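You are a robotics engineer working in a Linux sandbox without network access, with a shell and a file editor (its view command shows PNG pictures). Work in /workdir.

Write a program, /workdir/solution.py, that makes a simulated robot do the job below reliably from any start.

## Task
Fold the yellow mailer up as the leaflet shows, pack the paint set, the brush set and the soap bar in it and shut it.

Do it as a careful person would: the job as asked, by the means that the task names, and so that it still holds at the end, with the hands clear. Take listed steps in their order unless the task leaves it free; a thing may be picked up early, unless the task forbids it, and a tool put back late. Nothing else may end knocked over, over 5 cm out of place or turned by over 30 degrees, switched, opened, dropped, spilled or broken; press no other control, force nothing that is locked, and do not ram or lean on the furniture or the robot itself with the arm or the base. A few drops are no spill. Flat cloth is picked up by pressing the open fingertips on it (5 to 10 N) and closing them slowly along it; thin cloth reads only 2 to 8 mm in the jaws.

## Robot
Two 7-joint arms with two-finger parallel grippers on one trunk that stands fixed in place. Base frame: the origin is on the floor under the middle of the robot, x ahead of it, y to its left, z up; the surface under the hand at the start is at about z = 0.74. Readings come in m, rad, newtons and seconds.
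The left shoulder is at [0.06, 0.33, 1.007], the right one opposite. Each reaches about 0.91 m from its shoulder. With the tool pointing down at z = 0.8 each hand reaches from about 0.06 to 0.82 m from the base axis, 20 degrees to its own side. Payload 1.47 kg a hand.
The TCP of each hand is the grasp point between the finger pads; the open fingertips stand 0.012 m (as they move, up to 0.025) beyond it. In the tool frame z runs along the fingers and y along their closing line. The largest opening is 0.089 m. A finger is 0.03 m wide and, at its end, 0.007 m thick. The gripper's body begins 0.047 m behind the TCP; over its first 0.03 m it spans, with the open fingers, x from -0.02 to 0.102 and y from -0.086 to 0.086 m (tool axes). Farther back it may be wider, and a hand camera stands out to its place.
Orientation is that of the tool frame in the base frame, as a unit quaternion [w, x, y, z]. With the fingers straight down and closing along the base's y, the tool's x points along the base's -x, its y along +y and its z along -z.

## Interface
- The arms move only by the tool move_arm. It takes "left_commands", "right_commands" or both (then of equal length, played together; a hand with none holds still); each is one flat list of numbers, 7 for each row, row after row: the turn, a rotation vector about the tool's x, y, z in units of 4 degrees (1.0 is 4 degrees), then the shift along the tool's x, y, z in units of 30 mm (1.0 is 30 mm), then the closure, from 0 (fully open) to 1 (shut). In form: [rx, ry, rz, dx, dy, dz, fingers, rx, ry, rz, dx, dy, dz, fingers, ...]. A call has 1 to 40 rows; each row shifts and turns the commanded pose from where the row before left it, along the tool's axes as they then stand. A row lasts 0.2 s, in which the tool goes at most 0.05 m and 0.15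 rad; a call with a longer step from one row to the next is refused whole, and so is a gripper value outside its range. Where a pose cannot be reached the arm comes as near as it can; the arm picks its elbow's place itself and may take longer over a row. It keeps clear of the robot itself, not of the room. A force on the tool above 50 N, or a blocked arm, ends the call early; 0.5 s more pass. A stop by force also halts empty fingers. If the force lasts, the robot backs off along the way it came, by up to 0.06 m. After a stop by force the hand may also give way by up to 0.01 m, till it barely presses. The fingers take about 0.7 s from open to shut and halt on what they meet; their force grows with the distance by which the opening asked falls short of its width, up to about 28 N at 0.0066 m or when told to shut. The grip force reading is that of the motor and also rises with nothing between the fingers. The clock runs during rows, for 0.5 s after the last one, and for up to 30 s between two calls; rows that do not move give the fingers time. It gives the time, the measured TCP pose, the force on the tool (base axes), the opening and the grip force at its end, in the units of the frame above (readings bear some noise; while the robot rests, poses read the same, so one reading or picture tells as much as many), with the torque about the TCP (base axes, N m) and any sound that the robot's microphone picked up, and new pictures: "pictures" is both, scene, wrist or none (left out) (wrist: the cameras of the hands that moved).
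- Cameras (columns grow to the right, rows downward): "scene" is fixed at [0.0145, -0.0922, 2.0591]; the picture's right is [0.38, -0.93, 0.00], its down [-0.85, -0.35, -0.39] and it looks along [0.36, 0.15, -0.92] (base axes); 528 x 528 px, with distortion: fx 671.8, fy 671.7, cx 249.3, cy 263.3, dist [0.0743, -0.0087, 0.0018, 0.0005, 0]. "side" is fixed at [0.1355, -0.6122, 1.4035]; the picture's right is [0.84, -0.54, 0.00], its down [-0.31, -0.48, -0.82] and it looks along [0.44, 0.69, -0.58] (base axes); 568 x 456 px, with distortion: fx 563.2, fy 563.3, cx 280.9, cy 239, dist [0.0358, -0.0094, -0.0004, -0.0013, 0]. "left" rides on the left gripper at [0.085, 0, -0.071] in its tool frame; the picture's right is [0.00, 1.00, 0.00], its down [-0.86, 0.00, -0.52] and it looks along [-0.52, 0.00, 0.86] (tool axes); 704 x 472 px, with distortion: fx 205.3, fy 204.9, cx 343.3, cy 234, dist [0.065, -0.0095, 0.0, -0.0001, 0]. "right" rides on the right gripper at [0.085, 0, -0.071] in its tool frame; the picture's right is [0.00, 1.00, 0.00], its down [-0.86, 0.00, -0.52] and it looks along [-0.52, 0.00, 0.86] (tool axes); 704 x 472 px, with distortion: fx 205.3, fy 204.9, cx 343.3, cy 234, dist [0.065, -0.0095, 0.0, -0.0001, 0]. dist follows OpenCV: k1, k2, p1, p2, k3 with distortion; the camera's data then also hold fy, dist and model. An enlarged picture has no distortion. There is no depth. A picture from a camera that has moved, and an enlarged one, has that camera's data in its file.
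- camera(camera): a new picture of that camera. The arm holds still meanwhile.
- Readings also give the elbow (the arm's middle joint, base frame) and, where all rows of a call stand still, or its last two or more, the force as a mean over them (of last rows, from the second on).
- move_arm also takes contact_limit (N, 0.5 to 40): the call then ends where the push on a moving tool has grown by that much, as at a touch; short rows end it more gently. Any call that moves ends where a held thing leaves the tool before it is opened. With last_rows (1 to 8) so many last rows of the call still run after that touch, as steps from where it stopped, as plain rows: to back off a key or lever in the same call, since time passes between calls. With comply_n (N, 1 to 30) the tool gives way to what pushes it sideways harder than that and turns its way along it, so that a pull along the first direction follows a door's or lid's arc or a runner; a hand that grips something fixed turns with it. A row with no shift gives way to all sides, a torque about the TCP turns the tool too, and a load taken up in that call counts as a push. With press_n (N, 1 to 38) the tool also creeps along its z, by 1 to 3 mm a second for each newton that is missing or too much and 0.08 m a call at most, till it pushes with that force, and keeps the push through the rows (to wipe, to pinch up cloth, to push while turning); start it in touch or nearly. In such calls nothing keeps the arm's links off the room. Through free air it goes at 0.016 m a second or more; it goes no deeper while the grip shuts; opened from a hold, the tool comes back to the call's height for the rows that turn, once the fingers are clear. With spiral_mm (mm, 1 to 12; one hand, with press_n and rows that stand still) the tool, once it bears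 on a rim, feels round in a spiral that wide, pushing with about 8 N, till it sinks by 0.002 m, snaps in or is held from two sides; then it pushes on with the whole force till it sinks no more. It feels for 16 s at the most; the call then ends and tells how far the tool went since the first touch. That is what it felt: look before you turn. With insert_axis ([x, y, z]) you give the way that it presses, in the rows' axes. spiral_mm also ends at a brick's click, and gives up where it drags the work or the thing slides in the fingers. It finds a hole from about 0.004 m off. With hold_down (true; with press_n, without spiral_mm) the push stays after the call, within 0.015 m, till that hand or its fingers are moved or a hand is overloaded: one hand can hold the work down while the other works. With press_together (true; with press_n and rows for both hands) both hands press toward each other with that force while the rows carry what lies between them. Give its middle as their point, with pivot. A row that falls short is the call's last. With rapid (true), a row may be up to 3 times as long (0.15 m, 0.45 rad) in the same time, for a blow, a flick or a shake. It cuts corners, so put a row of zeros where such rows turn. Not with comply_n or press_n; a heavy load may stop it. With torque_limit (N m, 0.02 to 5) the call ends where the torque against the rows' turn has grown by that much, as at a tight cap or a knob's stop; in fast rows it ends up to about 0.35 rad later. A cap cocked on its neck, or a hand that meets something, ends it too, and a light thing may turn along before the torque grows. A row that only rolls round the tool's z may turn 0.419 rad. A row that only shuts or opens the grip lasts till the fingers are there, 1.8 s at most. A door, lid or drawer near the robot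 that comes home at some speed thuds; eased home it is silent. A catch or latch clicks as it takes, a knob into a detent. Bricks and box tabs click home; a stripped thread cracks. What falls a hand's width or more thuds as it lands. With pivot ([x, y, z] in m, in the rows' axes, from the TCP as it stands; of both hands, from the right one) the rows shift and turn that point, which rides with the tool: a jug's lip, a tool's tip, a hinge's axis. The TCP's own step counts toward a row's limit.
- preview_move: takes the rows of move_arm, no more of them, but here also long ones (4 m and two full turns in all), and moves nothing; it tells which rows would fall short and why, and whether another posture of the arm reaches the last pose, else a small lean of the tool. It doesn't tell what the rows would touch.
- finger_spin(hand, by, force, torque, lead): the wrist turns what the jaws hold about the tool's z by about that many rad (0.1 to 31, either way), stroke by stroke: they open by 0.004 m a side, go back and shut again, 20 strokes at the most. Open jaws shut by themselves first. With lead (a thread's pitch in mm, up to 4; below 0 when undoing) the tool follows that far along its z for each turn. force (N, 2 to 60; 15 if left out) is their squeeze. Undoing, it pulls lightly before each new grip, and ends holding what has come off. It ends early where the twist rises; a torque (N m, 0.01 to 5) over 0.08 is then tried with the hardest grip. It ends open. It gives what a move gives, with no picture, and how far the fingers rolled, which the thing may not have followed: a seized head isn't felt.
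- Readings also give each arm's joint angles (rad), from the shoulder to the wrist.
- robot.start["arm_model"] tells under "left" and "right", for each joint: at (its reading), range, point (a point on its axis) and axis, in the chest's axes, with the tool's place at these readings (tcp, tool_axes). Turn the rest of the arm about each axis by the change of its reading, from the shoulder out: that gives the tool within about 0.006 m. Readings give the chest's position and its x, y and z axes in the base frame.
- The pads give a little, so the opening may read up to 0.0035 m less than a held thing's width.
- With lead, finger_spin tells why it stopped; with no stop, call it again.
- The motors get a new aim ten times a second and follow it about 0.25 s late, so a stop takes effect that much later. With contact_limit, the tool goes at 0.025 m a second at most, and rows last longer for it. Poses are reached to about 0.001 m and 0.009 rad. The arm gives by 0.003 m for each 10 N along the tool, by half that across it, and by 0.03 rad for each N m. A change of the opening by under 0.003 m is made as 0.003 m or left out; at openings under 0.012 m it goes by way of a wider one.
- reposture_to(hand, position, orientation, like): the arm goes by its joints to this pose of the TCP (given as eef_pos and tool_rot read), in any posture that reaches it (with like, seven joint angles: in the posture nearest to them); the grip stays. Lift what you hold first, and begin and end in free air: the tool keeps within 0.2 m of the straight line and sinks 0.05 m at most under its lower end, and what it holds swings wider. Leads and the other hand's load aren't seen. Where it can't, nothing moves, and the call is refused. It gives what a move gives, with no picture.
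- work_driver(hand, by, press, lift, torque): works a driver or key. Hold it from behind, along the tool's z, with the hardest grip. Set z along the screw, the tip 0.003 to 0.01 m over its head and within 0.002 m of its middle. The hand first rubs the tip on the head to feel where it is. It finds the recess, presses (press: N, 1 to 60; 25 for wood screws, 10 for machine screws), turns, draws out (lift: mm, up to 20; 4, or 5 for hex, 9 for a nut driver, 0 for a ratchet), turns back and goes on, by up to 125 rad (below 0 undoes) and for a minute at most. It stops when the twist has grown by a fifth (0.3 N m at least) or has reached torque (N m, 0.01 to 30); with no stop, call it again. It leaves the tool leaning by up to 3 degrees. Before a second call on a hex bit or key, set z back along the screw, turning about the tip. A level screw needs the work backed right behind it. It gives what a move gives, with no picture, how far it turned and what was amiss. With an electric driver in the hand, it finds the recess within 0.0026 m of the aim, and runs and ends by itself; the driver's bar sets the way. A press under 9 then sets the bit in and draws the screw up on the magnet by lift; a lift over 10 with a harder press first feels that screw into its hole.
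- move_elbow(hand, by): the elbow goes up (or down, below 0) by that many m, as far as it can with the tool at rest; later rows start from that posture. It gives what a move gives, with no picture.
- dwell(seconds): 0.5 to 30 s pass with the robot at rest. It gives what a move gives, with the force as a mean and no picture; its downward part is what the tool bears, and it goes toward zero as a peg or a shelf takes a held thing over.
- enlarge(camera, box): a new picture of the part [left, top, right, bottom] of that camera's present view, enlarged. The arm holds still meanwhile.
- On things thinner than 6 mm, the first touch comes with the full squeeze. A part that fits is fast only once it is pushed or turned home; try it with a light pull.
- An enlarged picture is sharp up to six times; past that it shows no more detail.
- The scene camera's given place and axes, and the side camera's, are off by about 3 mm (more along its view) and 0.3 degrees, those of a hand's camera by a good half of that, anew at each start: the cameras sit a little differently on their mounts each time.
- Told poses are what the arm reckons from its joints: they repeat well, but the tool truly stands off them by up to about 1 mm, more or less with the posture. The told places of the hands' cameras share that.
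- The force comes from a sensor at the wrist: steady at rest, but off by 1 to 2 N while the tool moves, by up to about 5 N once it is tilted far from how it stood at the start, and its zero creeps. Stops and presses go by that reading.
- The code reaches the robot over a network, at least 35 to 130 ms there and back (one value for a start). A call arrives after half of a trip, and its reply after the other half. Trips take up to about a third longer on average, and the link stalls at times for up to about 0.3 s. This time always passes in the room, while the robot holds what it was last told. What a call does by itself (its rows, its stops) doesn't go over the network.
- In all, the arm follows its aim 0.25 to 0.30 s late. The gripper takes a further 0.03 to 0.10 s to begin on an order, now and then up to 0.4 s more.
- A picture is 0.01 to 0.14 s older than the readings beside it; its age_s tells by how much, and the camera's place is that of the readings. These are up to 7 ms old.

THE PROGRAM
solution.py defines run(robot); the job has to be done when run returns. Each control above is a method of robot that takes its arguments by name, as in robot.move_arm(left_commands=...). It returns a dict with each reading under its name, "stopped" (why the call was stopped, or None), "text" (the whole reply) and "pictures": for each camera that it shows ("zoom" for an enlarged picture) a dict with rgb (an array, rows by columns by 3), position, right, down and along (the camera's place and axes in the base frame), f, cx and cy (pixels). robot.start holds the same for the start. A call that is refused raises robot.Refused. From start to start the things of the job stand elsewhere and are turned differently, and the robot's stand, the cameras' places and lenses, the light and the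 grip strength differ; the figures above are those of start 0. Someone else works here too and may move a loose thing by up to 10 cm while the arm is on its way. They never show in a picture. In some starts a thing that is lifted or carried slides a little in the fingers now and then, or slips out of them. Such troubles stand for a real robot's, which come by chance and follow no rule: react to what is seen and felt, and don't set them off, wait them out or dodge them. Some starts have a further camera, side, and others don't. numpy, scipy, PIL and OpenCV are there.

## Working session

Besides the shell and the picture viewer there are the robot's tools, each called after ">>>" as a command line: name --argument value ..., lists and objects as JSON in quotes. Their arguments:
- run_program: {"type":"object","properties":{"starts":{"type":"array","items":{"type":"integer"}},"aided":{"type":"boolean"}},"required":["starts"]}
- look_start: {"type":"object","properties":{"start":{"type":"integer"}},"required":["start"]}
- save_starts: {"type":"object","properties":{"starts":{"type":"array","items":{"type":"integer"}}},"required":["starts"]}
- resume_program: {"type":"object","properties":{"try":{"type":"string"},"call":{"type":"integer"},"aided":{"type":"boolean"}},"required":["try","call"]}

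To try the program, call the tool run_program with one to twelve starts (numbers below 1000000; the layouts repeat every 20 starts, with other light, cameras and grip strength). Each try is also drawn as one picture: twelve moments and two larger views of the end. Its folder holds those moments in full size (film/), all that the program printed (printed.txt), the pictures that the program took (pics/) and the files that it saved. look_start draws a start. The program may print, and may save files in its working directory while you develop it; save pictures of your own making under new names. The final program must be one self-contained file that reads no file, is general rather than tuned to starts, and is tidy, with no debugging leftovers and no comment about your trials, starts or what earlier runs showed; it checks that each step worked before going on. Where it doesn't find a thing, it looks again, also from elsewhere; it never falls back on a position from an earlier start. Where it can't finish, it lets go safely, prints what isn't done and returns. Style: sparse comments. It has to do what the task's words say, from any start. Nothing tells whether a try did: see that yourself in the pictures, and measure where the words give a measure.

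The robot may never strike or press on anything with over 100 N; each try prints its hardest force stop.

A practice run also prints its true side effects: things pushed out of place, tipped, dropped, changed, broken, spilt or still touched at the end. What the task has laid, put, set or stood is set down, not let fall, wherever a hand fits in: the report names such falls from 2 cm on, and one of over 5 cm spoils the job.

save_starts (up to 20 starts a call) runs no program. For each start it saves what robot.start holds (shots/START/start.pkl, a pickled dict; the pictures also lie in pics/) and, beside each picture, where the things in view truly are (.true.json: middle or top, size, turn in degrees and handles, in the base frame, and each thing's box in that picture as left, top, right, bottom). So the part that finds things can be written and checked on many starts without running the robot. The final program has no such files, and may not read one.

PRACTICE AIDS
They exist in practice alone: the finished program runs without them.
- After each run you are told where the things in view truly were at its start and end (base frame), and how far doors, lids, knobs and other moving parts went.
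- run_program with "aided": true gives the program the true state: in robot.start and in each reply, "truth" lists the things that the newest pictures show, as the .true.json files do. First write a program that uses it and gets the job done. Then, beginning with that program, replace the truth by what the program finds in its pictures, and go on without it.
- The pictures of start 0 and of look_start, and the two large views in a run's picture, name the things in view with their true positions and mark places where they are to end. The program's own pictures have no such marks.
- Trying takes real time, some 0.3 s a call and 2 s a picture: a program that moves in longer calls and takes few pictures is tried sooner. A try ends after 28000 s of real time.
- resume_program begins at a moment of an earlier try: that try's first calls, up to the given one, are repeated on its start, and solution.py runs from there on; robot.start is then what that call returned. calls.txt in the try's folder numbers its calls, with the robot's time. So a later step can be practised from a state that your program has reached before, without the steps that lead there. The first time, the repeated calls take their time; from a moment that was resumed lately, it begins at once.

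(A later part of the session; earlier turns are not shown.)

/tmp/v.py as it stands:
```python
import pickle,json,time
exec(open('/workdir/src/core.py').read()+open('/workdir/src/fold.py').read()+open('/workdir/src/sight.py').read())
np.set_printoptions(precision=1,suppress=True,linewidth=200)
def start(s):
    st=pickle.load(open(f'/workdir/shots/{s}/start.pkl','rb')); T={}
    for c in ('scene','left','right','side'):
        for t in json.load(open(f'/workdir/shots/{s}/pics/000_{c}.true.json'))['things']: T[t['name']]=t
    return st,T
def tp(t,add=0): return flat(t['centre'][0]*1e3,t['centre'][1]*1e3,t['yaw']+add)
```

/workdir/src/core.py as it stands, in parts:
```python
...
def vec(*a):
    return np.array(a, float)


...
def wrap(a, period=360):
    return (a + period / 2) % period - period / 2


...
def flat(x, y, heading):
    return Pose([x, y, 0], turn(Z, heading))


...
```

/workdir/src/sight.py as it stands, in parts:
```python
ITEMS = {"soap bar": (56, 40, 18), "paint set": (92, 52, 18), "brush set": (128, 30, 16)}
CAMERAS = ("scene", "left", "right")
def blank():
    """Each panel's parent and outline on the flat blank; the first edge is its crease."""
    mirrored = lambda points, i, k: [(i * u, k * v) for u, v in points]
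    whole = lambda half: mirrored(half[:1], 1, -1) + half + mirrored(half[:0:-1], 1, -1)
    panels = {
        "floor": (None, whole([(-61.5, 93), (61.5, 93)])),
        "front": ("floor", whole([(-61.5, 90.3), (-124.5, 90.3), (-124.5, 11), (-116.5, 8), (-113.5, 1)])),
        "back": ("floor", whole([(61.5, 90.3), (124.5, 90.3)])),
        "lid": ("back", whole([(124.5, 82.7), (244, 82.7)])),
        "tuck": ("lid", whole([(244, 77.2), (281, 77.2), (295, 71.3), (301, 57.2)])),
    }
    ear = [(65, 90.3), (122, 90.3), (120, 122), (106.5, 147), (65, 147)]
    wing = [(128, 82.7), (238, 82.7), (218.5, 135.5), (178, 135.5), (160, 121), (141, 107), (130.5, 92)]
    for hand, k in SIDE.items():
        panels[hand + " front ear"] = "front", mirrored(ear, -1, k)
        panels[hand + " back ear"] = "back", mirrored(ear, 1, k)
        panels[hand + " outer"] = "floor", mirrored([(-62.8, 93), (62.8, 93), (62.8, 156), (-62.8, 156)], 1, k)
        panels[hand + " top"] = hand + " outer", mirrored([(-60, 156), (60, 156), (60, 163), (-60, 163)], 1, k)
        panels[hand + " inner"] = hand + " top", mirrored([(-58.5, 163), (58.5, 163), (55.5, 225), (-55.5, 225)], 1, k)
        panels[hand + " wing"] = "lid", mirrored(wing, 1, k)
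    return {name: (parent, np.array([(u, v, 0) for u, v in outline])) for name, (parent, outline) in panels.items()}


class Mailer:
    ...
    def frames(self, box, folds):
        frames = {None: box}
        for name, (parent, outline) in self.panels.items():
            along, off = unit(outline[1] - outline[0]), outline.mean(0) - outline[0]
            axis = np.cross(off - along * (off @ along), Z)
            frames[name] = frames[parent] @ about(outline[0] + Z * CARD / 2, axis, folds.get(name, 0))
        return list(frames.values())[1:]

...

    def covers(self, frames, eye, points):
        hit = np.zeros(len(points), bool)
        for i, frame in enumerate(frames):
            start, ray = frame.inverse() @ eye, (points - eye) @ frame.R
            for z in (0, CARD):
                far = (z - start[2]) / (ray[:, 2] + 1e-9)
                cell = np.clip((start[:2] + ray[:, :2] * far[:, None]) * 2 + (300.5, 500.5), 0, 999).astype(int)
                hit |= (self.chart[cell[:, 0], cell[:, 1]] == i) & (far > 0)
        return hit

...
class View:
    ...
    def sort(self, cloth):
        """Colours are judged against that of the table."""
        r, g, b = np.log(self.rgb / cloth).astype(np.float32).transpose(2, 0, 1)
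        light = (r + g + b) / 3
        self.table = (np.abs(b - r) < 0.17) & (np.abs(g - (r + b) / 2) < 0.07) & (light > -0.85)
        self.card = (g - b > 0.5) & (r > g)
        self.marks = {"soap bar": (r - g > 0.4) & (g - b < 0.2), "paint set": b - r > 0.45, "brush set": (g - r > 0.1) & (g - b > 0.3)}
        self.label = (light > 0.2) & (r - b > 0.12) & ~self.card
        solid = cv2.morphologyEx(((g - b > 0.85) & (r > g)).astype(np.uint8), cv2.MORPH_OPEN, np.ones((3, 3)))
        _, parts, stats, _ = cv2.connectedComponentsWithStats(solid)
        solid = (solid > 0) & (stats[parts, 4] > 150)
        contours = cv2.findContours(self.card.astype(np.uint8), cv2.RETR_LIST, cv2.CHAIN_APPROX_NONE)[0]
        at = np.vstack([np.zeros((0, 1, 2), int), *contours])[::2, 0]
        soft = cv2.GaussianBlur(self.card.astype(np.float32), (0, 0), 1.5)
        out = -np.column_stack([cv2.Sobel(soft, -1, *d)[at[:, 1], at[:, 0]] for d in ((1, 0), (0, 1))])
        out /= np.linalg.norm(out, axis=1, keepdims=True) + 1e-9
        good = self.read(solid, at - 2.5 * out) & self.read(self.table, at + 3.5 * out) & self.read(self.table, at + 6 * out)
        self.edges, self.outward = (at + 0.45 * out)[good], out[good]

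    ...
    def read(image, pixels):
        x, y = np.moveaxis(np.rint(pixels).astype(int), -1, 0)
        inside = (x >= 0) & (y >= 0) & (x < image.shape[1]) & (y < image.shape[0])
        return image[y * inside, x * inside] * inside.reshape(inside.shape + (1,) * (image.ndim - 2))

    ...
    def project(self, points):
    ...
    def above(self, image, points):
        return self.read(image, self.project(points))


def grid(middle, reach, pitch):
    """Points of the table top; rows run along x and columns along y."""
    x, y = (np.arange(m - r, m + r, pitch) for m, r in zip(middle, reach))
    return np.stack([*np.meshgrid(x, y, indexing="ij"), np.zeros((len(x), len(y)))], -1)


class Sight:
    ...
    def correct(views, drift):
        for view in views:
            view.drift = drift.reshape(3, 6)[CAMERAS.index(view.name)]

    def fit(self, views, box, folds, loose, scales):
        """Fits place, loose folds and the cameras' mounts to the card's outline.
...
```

View /tmp/a.png

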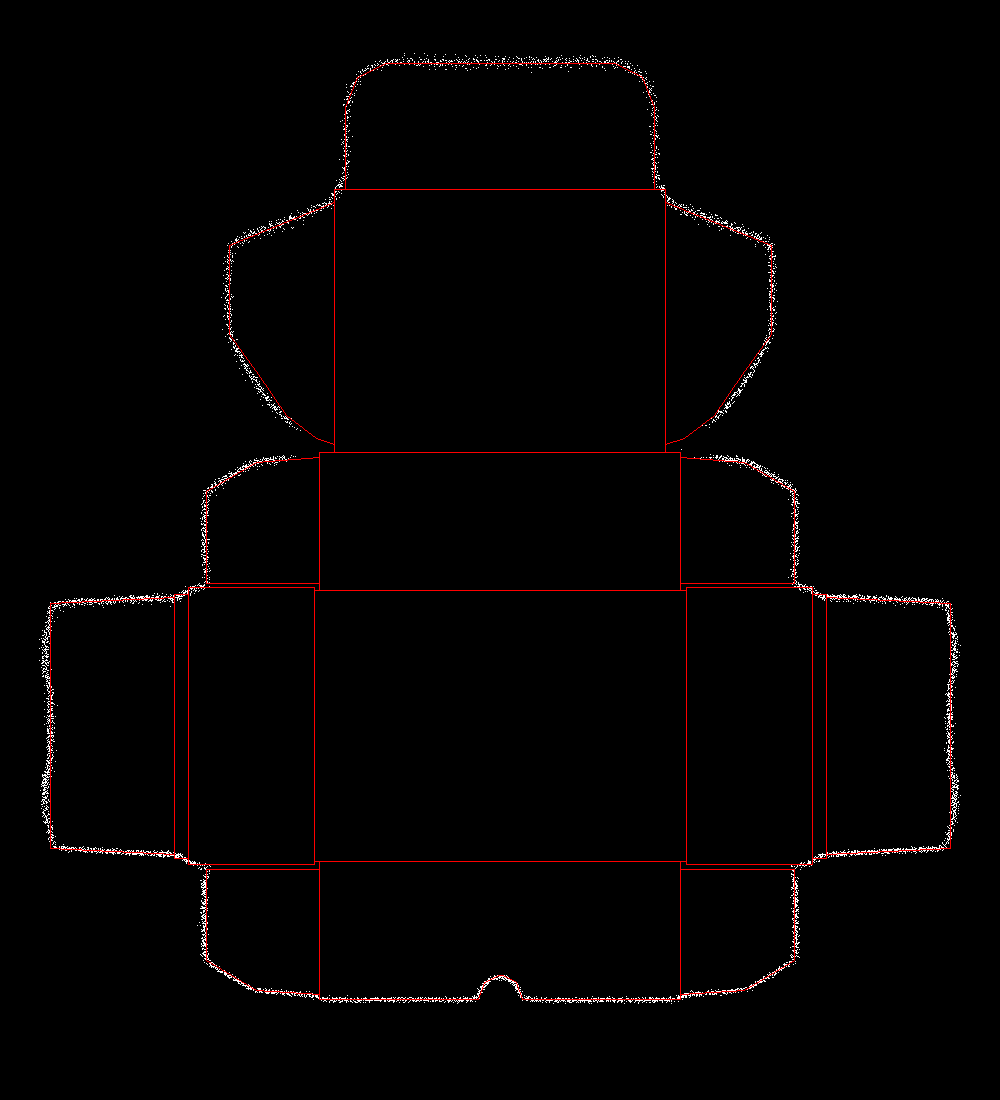

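```bash
cd /workdir && python3 - <<'E'
s=open('src/sight.py').read()
s=s.replace("(160, 121), (141, 107), (130.5, 92)]","(163, 126), (141, 107), (130.5, 92)]").replace("at + 0.45 * out","at + 0.15 * out")
s=s.replace('''        self.label = (light > 0.2) & (r - b > 0.12) & ~self.card
''','''        self.label = (light > 0.05) & (r - b > 0.15) & ~self.card
''')
s+='''
    def follow(self, views, box, folds, loose, afresh=False):
        """The mailer's place and folds, starting from where it was last seen; None if nothing fits."""
        loose = {name: loose.get(name, 2) for name in self.mailer.panels if name != "floor"}
        for guess in ([] if afresh else [box]) + [None]:
            guess = guess or self.search(views, folds)
            if guess is not None:
                share, found, drift, normal = self.fit(views, guess, folds, loose, (16, 8, 5, 3, 2, 1.5, 1.5))
                self.share = share
                if share > 0.8:
                    self.drift, self.trust = drift, np.linalg.inv(np.linalg.inv(normal)[:18, :18])
                    self.correct(views, drift)
                    return found
            self.correct(views, self.drift)
        return None

    def search(self, views, folds):
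        points = grid((550, 0), (420, 600), 6)
        votes = sum(v.above(v.card, points).astype(int) - v.above(v.table, points) for v in views)
        count, _, stats, middles = cv2.connectedComponentsWithStats((votes > 0).astype(np.uint8))
        if count < 2:
            return None
        column, row = middles[1 + stats[1:, 4].argmax()].astype(int)
        places = grid(points[row, column, :2], (150, 150), 15).reshape(-1, 3)
        outlines = [outline * 0.7 + outline.mean(0) * 0.3 for _, outline in self.mailer.panels.values()]
        marks = np.vstack([f @ o[::2] for f, o in zip(self.mailer.frames(flat(0, 0, 0), folds), outlines)])
        best = []
        for heading in range(-180, 180, 12):
            spread = places[:, None] + flat(0, 0, heading) @ marks
            score = sum(v.above(v.card.astype(np.int8) - v.table, spread).sum(1) for v in views)
            best.append((score.max(), *places[score.argmax(), :2], heading))
        return flat(*max(best)[1:])

    @staticmethod
    def item(views, name, around=(600, 0), reach=(450, 750), floor=0):
        """An item's place, from the patch that its bottom and its top both cover in a picture."""
        length, width, height = ITEMS[name]
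        points, best = grid(around, reach, 1.5), (9, None)
        for view in views:
            body = (view.label | np.any(list(view.marks.values()), 0)).astype(np.uint8)
            body = cv2.morphologyEx(body, cv2.MORPH_CLOSE, np.ones((3, 3)))
            cv2.drawContours(body, cv2.findContours(body, cv2.RETR_EXTERNAL, cv2.CHAIN_APPROX_NONE)[0], -1, 1, -1)
            low, high = (view.project(points + Z * z) for z in (floor, floor + height))
            patch = cv2.morphologyEx(view.read(body, low) & view.read(body, high), cv2.MORPH_OPEN, np.ones((3, 3)))
            _, parts, stats, _ = cv2.connectedComponentsWithStats(patch)
            marked = np.bincount(parts[view.read(view.marks[name], high) | view.read(view.marks[name], low)], minlength=len(stats))
            area = stats[:, 4] * 1.5 ** 2 / (length * width)
            for i in np.flatnonzero((area > 0.55) & (area < 1.5) & (marked > 0.04 * stats[:, 4])):
                middle, sides, angle = cv2.minAreaRect(points[parts == i][:, :2].astype(np.float32))
                misfit = np.abs(np.sort(sides) + 1.5 - (width, length)).max()
                if misfit < best[0]:
                    best = misfit, flat(*middle, angle + 90 * (sides[0] < sides[1]))
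        return best[1]

    @staticmethod
    def front_edge(views):
        points = grid((400, 0), (300, 450), 2)
        bare = np.any([v.above(v.table, points) for v in views], 0)
        covered = np.any([v.above(v.card, points) for v in views], 0)
        share = bare.sum(1) / np.maximum((bare | ~covered).sum(1), 1)
        rise = np.convolve(share, np.repeat([1, -1], 12), "valid")
        return points[rise.argmax() + 12, 0, 0] if rise.max() > 4 else None
'''
open('src/sight.py','w').write(s)
E
cat > /tmp/t.py <<'E'
exec(open('/tmp/v.py').read())
ER=[]
for s in range(20):
    st,T=start(s); S=Sight(); t0=time.time(); V=[S.view(c,st['pictures'][c]) for c in CAMERAS]
    b=tp(T['yellow mailer'],90)
    box,f=S.follow(V,None,{},{},True); t1=time.time()
    e=vec(*(box.p-b.p)[:2],wrap(box.heading-b.heading)); ER.append(e); o=[]
    for n in ITEMS:
        for v in V:
            p=S.item([v],n); t=tp(T[n]); o.append('%3.0f %3.0f %3.0f'%(*(p.p-t.p)[:2],wrap(p.heading-t.heading,180)) if p else '     -     ')
        o.append('|')
    print('%2d %.2f'%(s,S.share),e,S.front_edge(V),','.join(o),'%.1f %.1f'%(t1-t0,time.time()-t1))
print(np.mean(ER,0),np.std(ER,0))
E
python3 /tmp/t.py
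```

```text
 0 0.99 [-3.6 -1.3  0.4] 274.0  -2  -0  -1, -2  -0  -0, -2  -0  -1,|, -3   1  -1, -5   1   1, -2   0   1,|,     -     , -0  -3  -1, -0  -3  -1,| 0.6 1.2
 1 0.99 [ 1.  -0.5  0.3] 330.0   3   2   1,  0   3   0,     -     ,|,     -     ,  3   2   0,  3   4  -0,|,     -     ,     -     ,  2  -2  -0,| 0.4 0.9Traceback (most recent call last):
  File "/tmp/t.py", line 6, in <module>
    box,f=S.follow(V,None,{},{},True); t1=time.time()
    ^^^^^
TypeError: cannot unpack non-iterable NoneType object
```

```bash
cd /workdir && cat > /tmp/t2.py <<'E'
exec(open('/tmp/v.py').read())
for s in range(20):
    st,T=start(s); S=Sight(); V=[S.view(c,st['pictures'][c]) for c in CAMERAS]
    b=tp(T['yellow mailer'],90); g=S.search(V,{})
    print(s,(g.p-b.p)[:2],wrap(g.heading-b.heading), end=' ')
    for sc in ((16, 8, 5, 3, 2, 1.5, 1.5),):
        q,(box,f),d,N=S.fit(V,g,{},{n:2 for n in list(S.mailer.panels)[1:]},sc); print(q,(box.p-b.p)[:2],wrap(box.heading-b.heading))
E
python3 /tmp/t2.py
```

```text
0 [ 7. -7.] 2.0 0.9875 [-3.6 -1.3] 0.36595170987871484
1 [11. -2.] 3.0 0.9871031746031746 [ 1.  -0.5] 0.34416339083438174
2 [42. 41.] -126.99999999999999 0.24581005586592178 [47.1 34.5] -126.2927780478433
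3 [ 1. -3.] -2.0 0.9870435806831567 [ 2.2 -0.2] -0.3603546252990668
4 [ 11. -14.] 5.0 0.9847522236340533 [ 0.2 -1.9] -0.44868634925140327
5 [7. 7.] -2.0 0.9855072463768116 [ 1.3 -1. ] 0.3677595556095241
6 [14.  5.] 3.0000000000000284 0.9876237623762376 [1.3 0.4] -0.16697805033348345
7 [11. -7.] 2.0 0.9886792452830189 [ 1.  -0.6] -0.16710108425638737
8 [ 8. -4.] 2.0 0.9838709677419355 [-0.1 -0.9] -0.15160761785631394
9 [-1. -9.] 3.0 0.9829059829059829 [0.8 1.5] -0.3202948797493832
10 [ 3. -6.] 3.0 0.978912319644839 [-2.1  0.3] -0.12332960667356474
11 [-6. 16.] -3.0 0.9833333333333333 [-0.9  2.1] -0.010429761306966157
12 [3. 8.] -4.0 0.9860935524652339 [-0.4 -2.3] 0.0908792649914858
13 [7. 6.] -1.0 0.983451536643026 [ 0.8 -2.5] 0.26472056264924504
14 [-3. -2.] 0.0 0.9884169884169884 [0.2 0.1] -0.19057356562149153
15 [-2. 11.] -5.0 0.9587628865979382 [ 2.9 -2.7] -0.5243068671086633
16 [-4.  5.] -3.0 0.988394584139265 [-1.1 -1.2] -0.14190039156619605
17 [-8.  8.] -6.0 0.9877149877149877 [ 1.  -0.7] 0.08804003006903827
18 [-2. -3.] 3.0 0.9821763602251408 [-2.6 -0.3] 0.2418402657518186
19 [-1. -6.] 0.0 0.98 [ 1.5 -0.8] -0.6417401233006785
```

```bash
cd /workdir && python3 - <<'E'
s=open('src/sight.py').read()
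a=s.index('    def follow'); b=s.index('    @staticmethod\n    def item')
s=s[:a]+'''    def follow(self, views, box, folds, loose):
        """The mailer's place and folds; None if nothing fits."""
        loose = {name: loose.get(name, 2) for name in self.mailer.panels if name != "floor"}
        for guess in self.guesses(views, box, folds):
            self.share, found, drift, normal = self.fit(views, guess, folds, loose, (16, 8, 5, 3, 2, 1.5, 1.5))
            if self.share > 0.8:
                self.drift, self.trust = drift, np.linalg.inv(np.linalg.inv(normal)[:18, :18])
            self.correct(views, self.drift)
            if self.share > 0.8:
                return found
        return None

    def guesses(self, views, box, folds):
        """Where the mailer was last seen, then the places at which it would best cover the largest yellow patch."""
        if box is not None:
            yield box
        points = grid((550, 0), (420, 600), 6)
        votes = sum(v.above(v.card, points).astype(int) - v.above(v.table, points) for v in views)
        count, _, stats, middles = cv2.connectedComponentsWithStats((votes > 0).astype(np.uint8))
        if count < 2:
            return
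        column, row = middles[1 + stats[1:, 4].argmax()].astype(int)
        places = grid(points[row, column, :2], (150, 150), 15).reshape(-1, 3)
        outlines = [outline * 0.85 + outline.mean(0) * 0.15 for _, outline in self.mailer.panels.values()]
        marks = np.vstack([f @ o for f, o in zip(self.mailer.frames(flat(0, 0, 0), folds), outlines)])
        best = []
        for heading in range(-180, 180, 12):
            spread = places[:, None] + flat(0, 0, heading) @ marks
            score = sum(v.above(v.card.astype(np.int8) - v.table, spread).sum(1) for v in views)
            best.append((score.max(), *places[score.argmax(), :2], heading))
        for _, x, y, heading in sorted(best)[:-6:-1]:
            yield flat(x, y, heading)

'''+s[b:]
open('src/sight.py','w').write(s)
E
sed -i 's/None,{},{},True/None,{},{}/' /tmp/t.py; python3 /tmp/t.py
```

```text
 0 0.99 [-3.6 -1.3  0.4] 274.0  -2  -0  -1, -2  -0  -0, -2  -0  -1,|, -3   1  -1, -5   1   1, -2   0   1,|,     -     , -0  -3  -1, -0  -3  -1,| 0.6 1.4
 1 0.99 [ 1.  -0.5  0.3] 330.0   3   2   1,  0   3   0,     -     ,|,     -     ,  3   2   0,  3   4  -0,|,     -     ,     -     ,  2  -2  -0,| 0.6 1.1Traceback (most recent call last):
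  File "/tmp/t.py", line 6, in <module>
    box,f=S.follow(V,None,{},{}); t1=time.time()
    ^^^^^
TypeError: cannot unpack non-iterable NoneType object
```

```bash
cd /workdir && cat > /tmp/t2.py <<'E'
exec(open('/tmp/v.py').read())
from PIL import Image
st,T=start(2); S=Sight(); V=[S.view(c,st['pictures'][c]) for c in CAMERAS]
print([(g.p,g.heading) for g in S.guesses(V,None,{})],S.cloth)
ims=[]
for v in V:
    o=v.picture['rgb'].copy(); o[v.card]=(255,255,0); o[v.table]=(0,0,255)
    for p in v.edges: cv2.circle(o,tuple(p.astype(int).tolist()),1,(255,0,0),-1)
    ims.append(o[:472])
Image.fromarray(np.hstack(ims)).save('/tmp/a.png')
E
python3 /tmp/t2.py
```

```text
[(array([568., 162.,   0.]), np.float64(-119.99999999999999)), (array([568.,  87.,   0.]), np.float64(132.0)), (array([523., 117.,   0.]), np.float64(24.0)), (array([553., 102.,   0.]), np.float64(144.0)), (array([553., 147.,   0.]), np.float64(-132.0))] {'scene': array([128.8, 142. , 152. ], dtype=float32), 'left': array([169.6, 194.4, 209.7], dtype=float32), 'right': array([161.7, 183. , 196. ], dtype=float32)}
```

View /tmp/a.png

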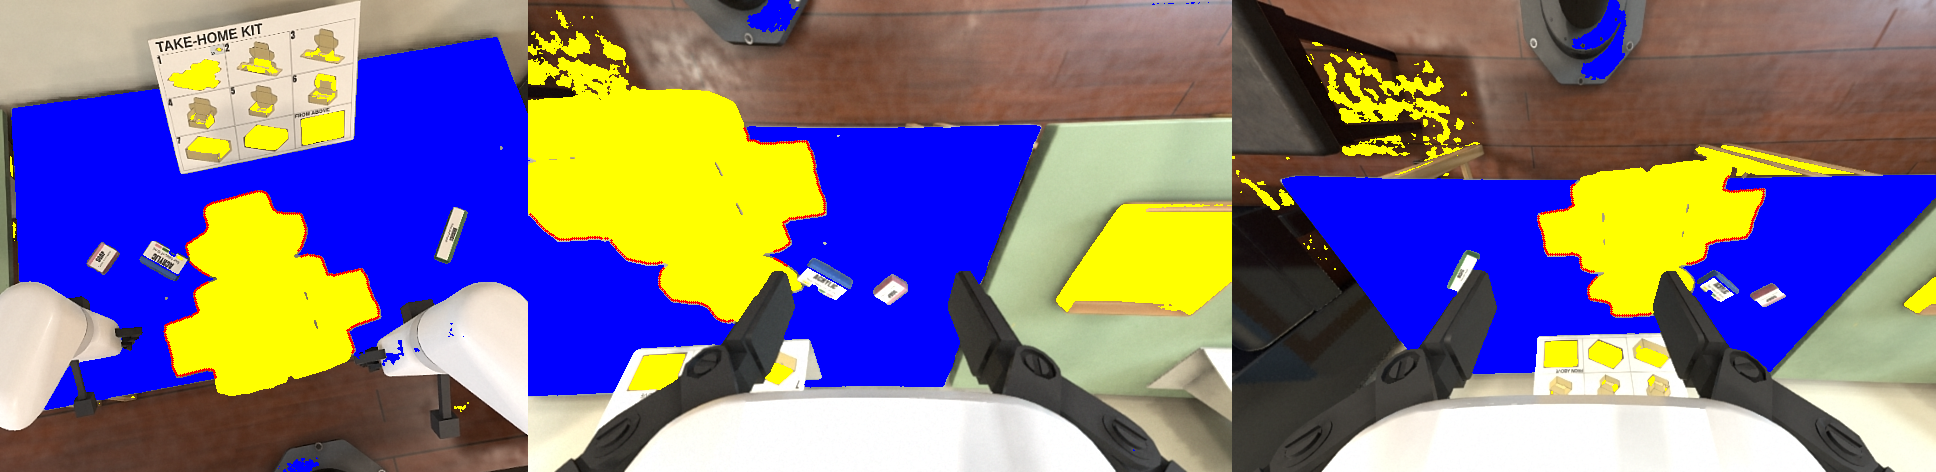

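```bash
cd /workdir && python3 - <<'E'
s=open('src/sight.py').read()
a=s.index('        outlines = [outline * 0.85'); b=s.index('        best = []\n        for heading')
s=s[:a]+'''        marks = self.mailer.faces(folds)
'''+s[b:]
s=s.replace('''    def covers(self''','''    def faces(self, folds):
        """Points spread over the card, in the mailer's frame."""
        cells = self.chart[::56, 24::56]
        return np.vstack([frame @ np.pad(np.argwhere(cells == i) * 28.0 - (150, 238), ((0, 0), (0, 1)))
                          for i, frame in enumerate(self.frames(flat(0, 0, 0), folds))])

    def covers(self''')
s=s.replace('''        self.table = (np.abs(b - r) < 0.17) & (np.abs(g - (r + b) / 2) < 0.07) & (light > -0.85)
''','''        glare = self.rgb.min(2) > 250
        self.table = (np.abs(b - r) < 0.17) & (np.abs(g - (r + b) / 2) < 0.07) & (light > -0.85) & ~glare
''').replace("(r - b > 0.15) & ~self.card","(r - b > 0.15) & ~self.card | glare")
open('src/sight.py','w').write(s)
E
python3 /tmp/t.py
```

```text
 0 0.99 [-3.6 -1.3  0.4] 274.0  -2  -0  -1, -2  -0  -0, -2  -0  -1,|, -3   1  -1, -5   1   1, -2   0   1,|,     -     , -0  -3  -1, -0  -3  -1,| 0.7 1.7
 1 0.99 [ 1.  -0.5  0.3] 330.0   3   2   1,  0   3   0,     -     ,|,     -     ,  3   2   0,  3   4  -0,|,     -     ,     -     ,  2  -2  -0,| 0.8 1.4
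 2 0.98 [ 1.3 -1.2 -0.5] 424.0   3  -1  -1,  2  -1   1,  1  -1  -0,|,  2  -0  -0,  2   0   1,  2  -1   1,|,  0  -4  -1,     -     ,  1  -5  -2,| 0.8 1.2
 3 0.99 [ 2.2 -0.2 -0.4] 330.0      -     ,  3   3  -1,  4   3  -0,|,  4   1   0,  4   2   0,  3   3   0,|,  4  -2  -1,  6  -9   1,  6  -5   1,| 0.8 1.3
 4 0.98 [ 0.1 -1.9 -0.4] 374.0      -     ,  3   1  -1,  1   3  -1,|, -1   2  -1,  2  -0   0, -0   3  -1,|,  0  -4   0,     -     ,  1  -7   0,| 0.8 1.3
 5 0.99 [ 1.3 -1.   0.4] 380.0   4  -0   0,  4  -0   1,  6   2   5,|,  4   1  -0,  0  -0  -1,     -     ,|,  3  -3   1,     -     ,     -     ,| 0.7 0.9
 6 0.99 [ 1.3  0.4 -0.2] 282.0   2   3  -1,  3   3  -1,  3   4   0,|,     -     ,  5   1  -0,  4   6   3,|,     -     ,     -     , -0  -1   0,| 0.7 1.2
 7 0.99 [ 1.  -0.6 -0.2] 228.0      -     ,  1   1   2,  2   4   1,|,  4   2  -1, -0   1   0, -1   3   1,|,  0  -2  -0,     -     ,  2  -3  -1,| 0.8 1.4
 8 0.98 [-0.1 -0.9 -0.2] 426.0      -     ,  1   0  -1,  0   0   2,|,     -     ,     -     ,     -     ,|,     -     , -3  -3  -1,  2  -4   1,| 0.8 1.3
 9 0.98 [ 0.8  1.5 -0.3] 426.0   1   5  -0,  2   6   0,  4   7  -0,|,     -     ,  1   3  -0,  3   7   0,|,     -     ,  3  -1   0,  2  -2  -0,| 0.8 1.5
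10 0.98 [-2.1  0.3 -0.1] 374.0  -1   1   3, -1   0   3,     -     ,|, -1   4   0,     -     ,     -     ,|, -2  -2  -0, -2   4   0, -1   3   2,| 0.7 1.4
11 0.98 [-0.9  2.1 -0. ] 328.0   1   4  -0,  1   2   1,  1   4  -2,|,  1   4  -1,  1   3  -1, -1   6  -1,|, -0  -2   1,     -     ,  1  -1   1,| 0.8 0.9
12 0.99 [-0.4 -2.3  0.1] 376.0  -1  -0  -2,  0  -1   2, -1  -0   0,|,  1   1  -1,  1  -1  -0,  0  -1   0,|,     -     ,     -     , -1  -6   0,| 0.6 0.9
13 0.98 [ 0.8 -2.5  0.3] 278.0      -     ,  2  -2   0,  3  -2   1,|,     -     ,  2  -0   0,     -     ,|,     -     ,     -     ,  1  -5  -1,| 0.7 0.9
14 0.99 [ 0.2  0.1 -0.2] 332.0      -     ,  2  -0   1,  2   2   1,|,     -     ,  1   0   1,  1   1  -0,|,     -     ,     -     , -1  -1  -1,| 0.7 0.9
15 0.96 [ 2.9 -2.7 -0.5] 380.0   3  -0  -3,  3  -3  -2,  4  -0   0,|,  5  -0  -0,     -     ,  6   0   1,|,     -     ,  4  -2  -1,  4  -3   0,| 0.6 0.8
16 0.99 [-1.1 -1.2 -0.1] 228.0      -     , -0   2   1, -1   0  -0,|,  1   2   0, -0  -0   0, -0  -0  -1,|,     -     ,  0   0   0, -1  -2  -0,| 0.7 0.9
17 0.99 [ 1.  -0.7  0.1] 332.0   2   2  -0,  1   1   0,  1  -1   0,|,     -     ,  2   1   0,  0   1   3,|,     -     ,     -     ,  2  -3  -0,| 0.7 0.9
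18 0.98 [-2.6 -0.3  0.2] 224.0  -1   1   1,  0  -0  -0, -1   2  -1,|,     -     , -2   1   0,     -     ,|, -1  -2   0,     -     , -3  -4   0,| 0.7 0.8
19 0.98 [ 1.5 -0.8 -0.6] 376.0   4  -1  -0,  6  -4   1,  5   1   0,|,     -     ,  6  -1  -1,  5   3   0,|,  1  -3  -0, -1  -3  -2,  1  -3  -1,| 0.8 1.0
[ 0.2 -0.7 -0.1] [1.6 1.2 0.3]
```

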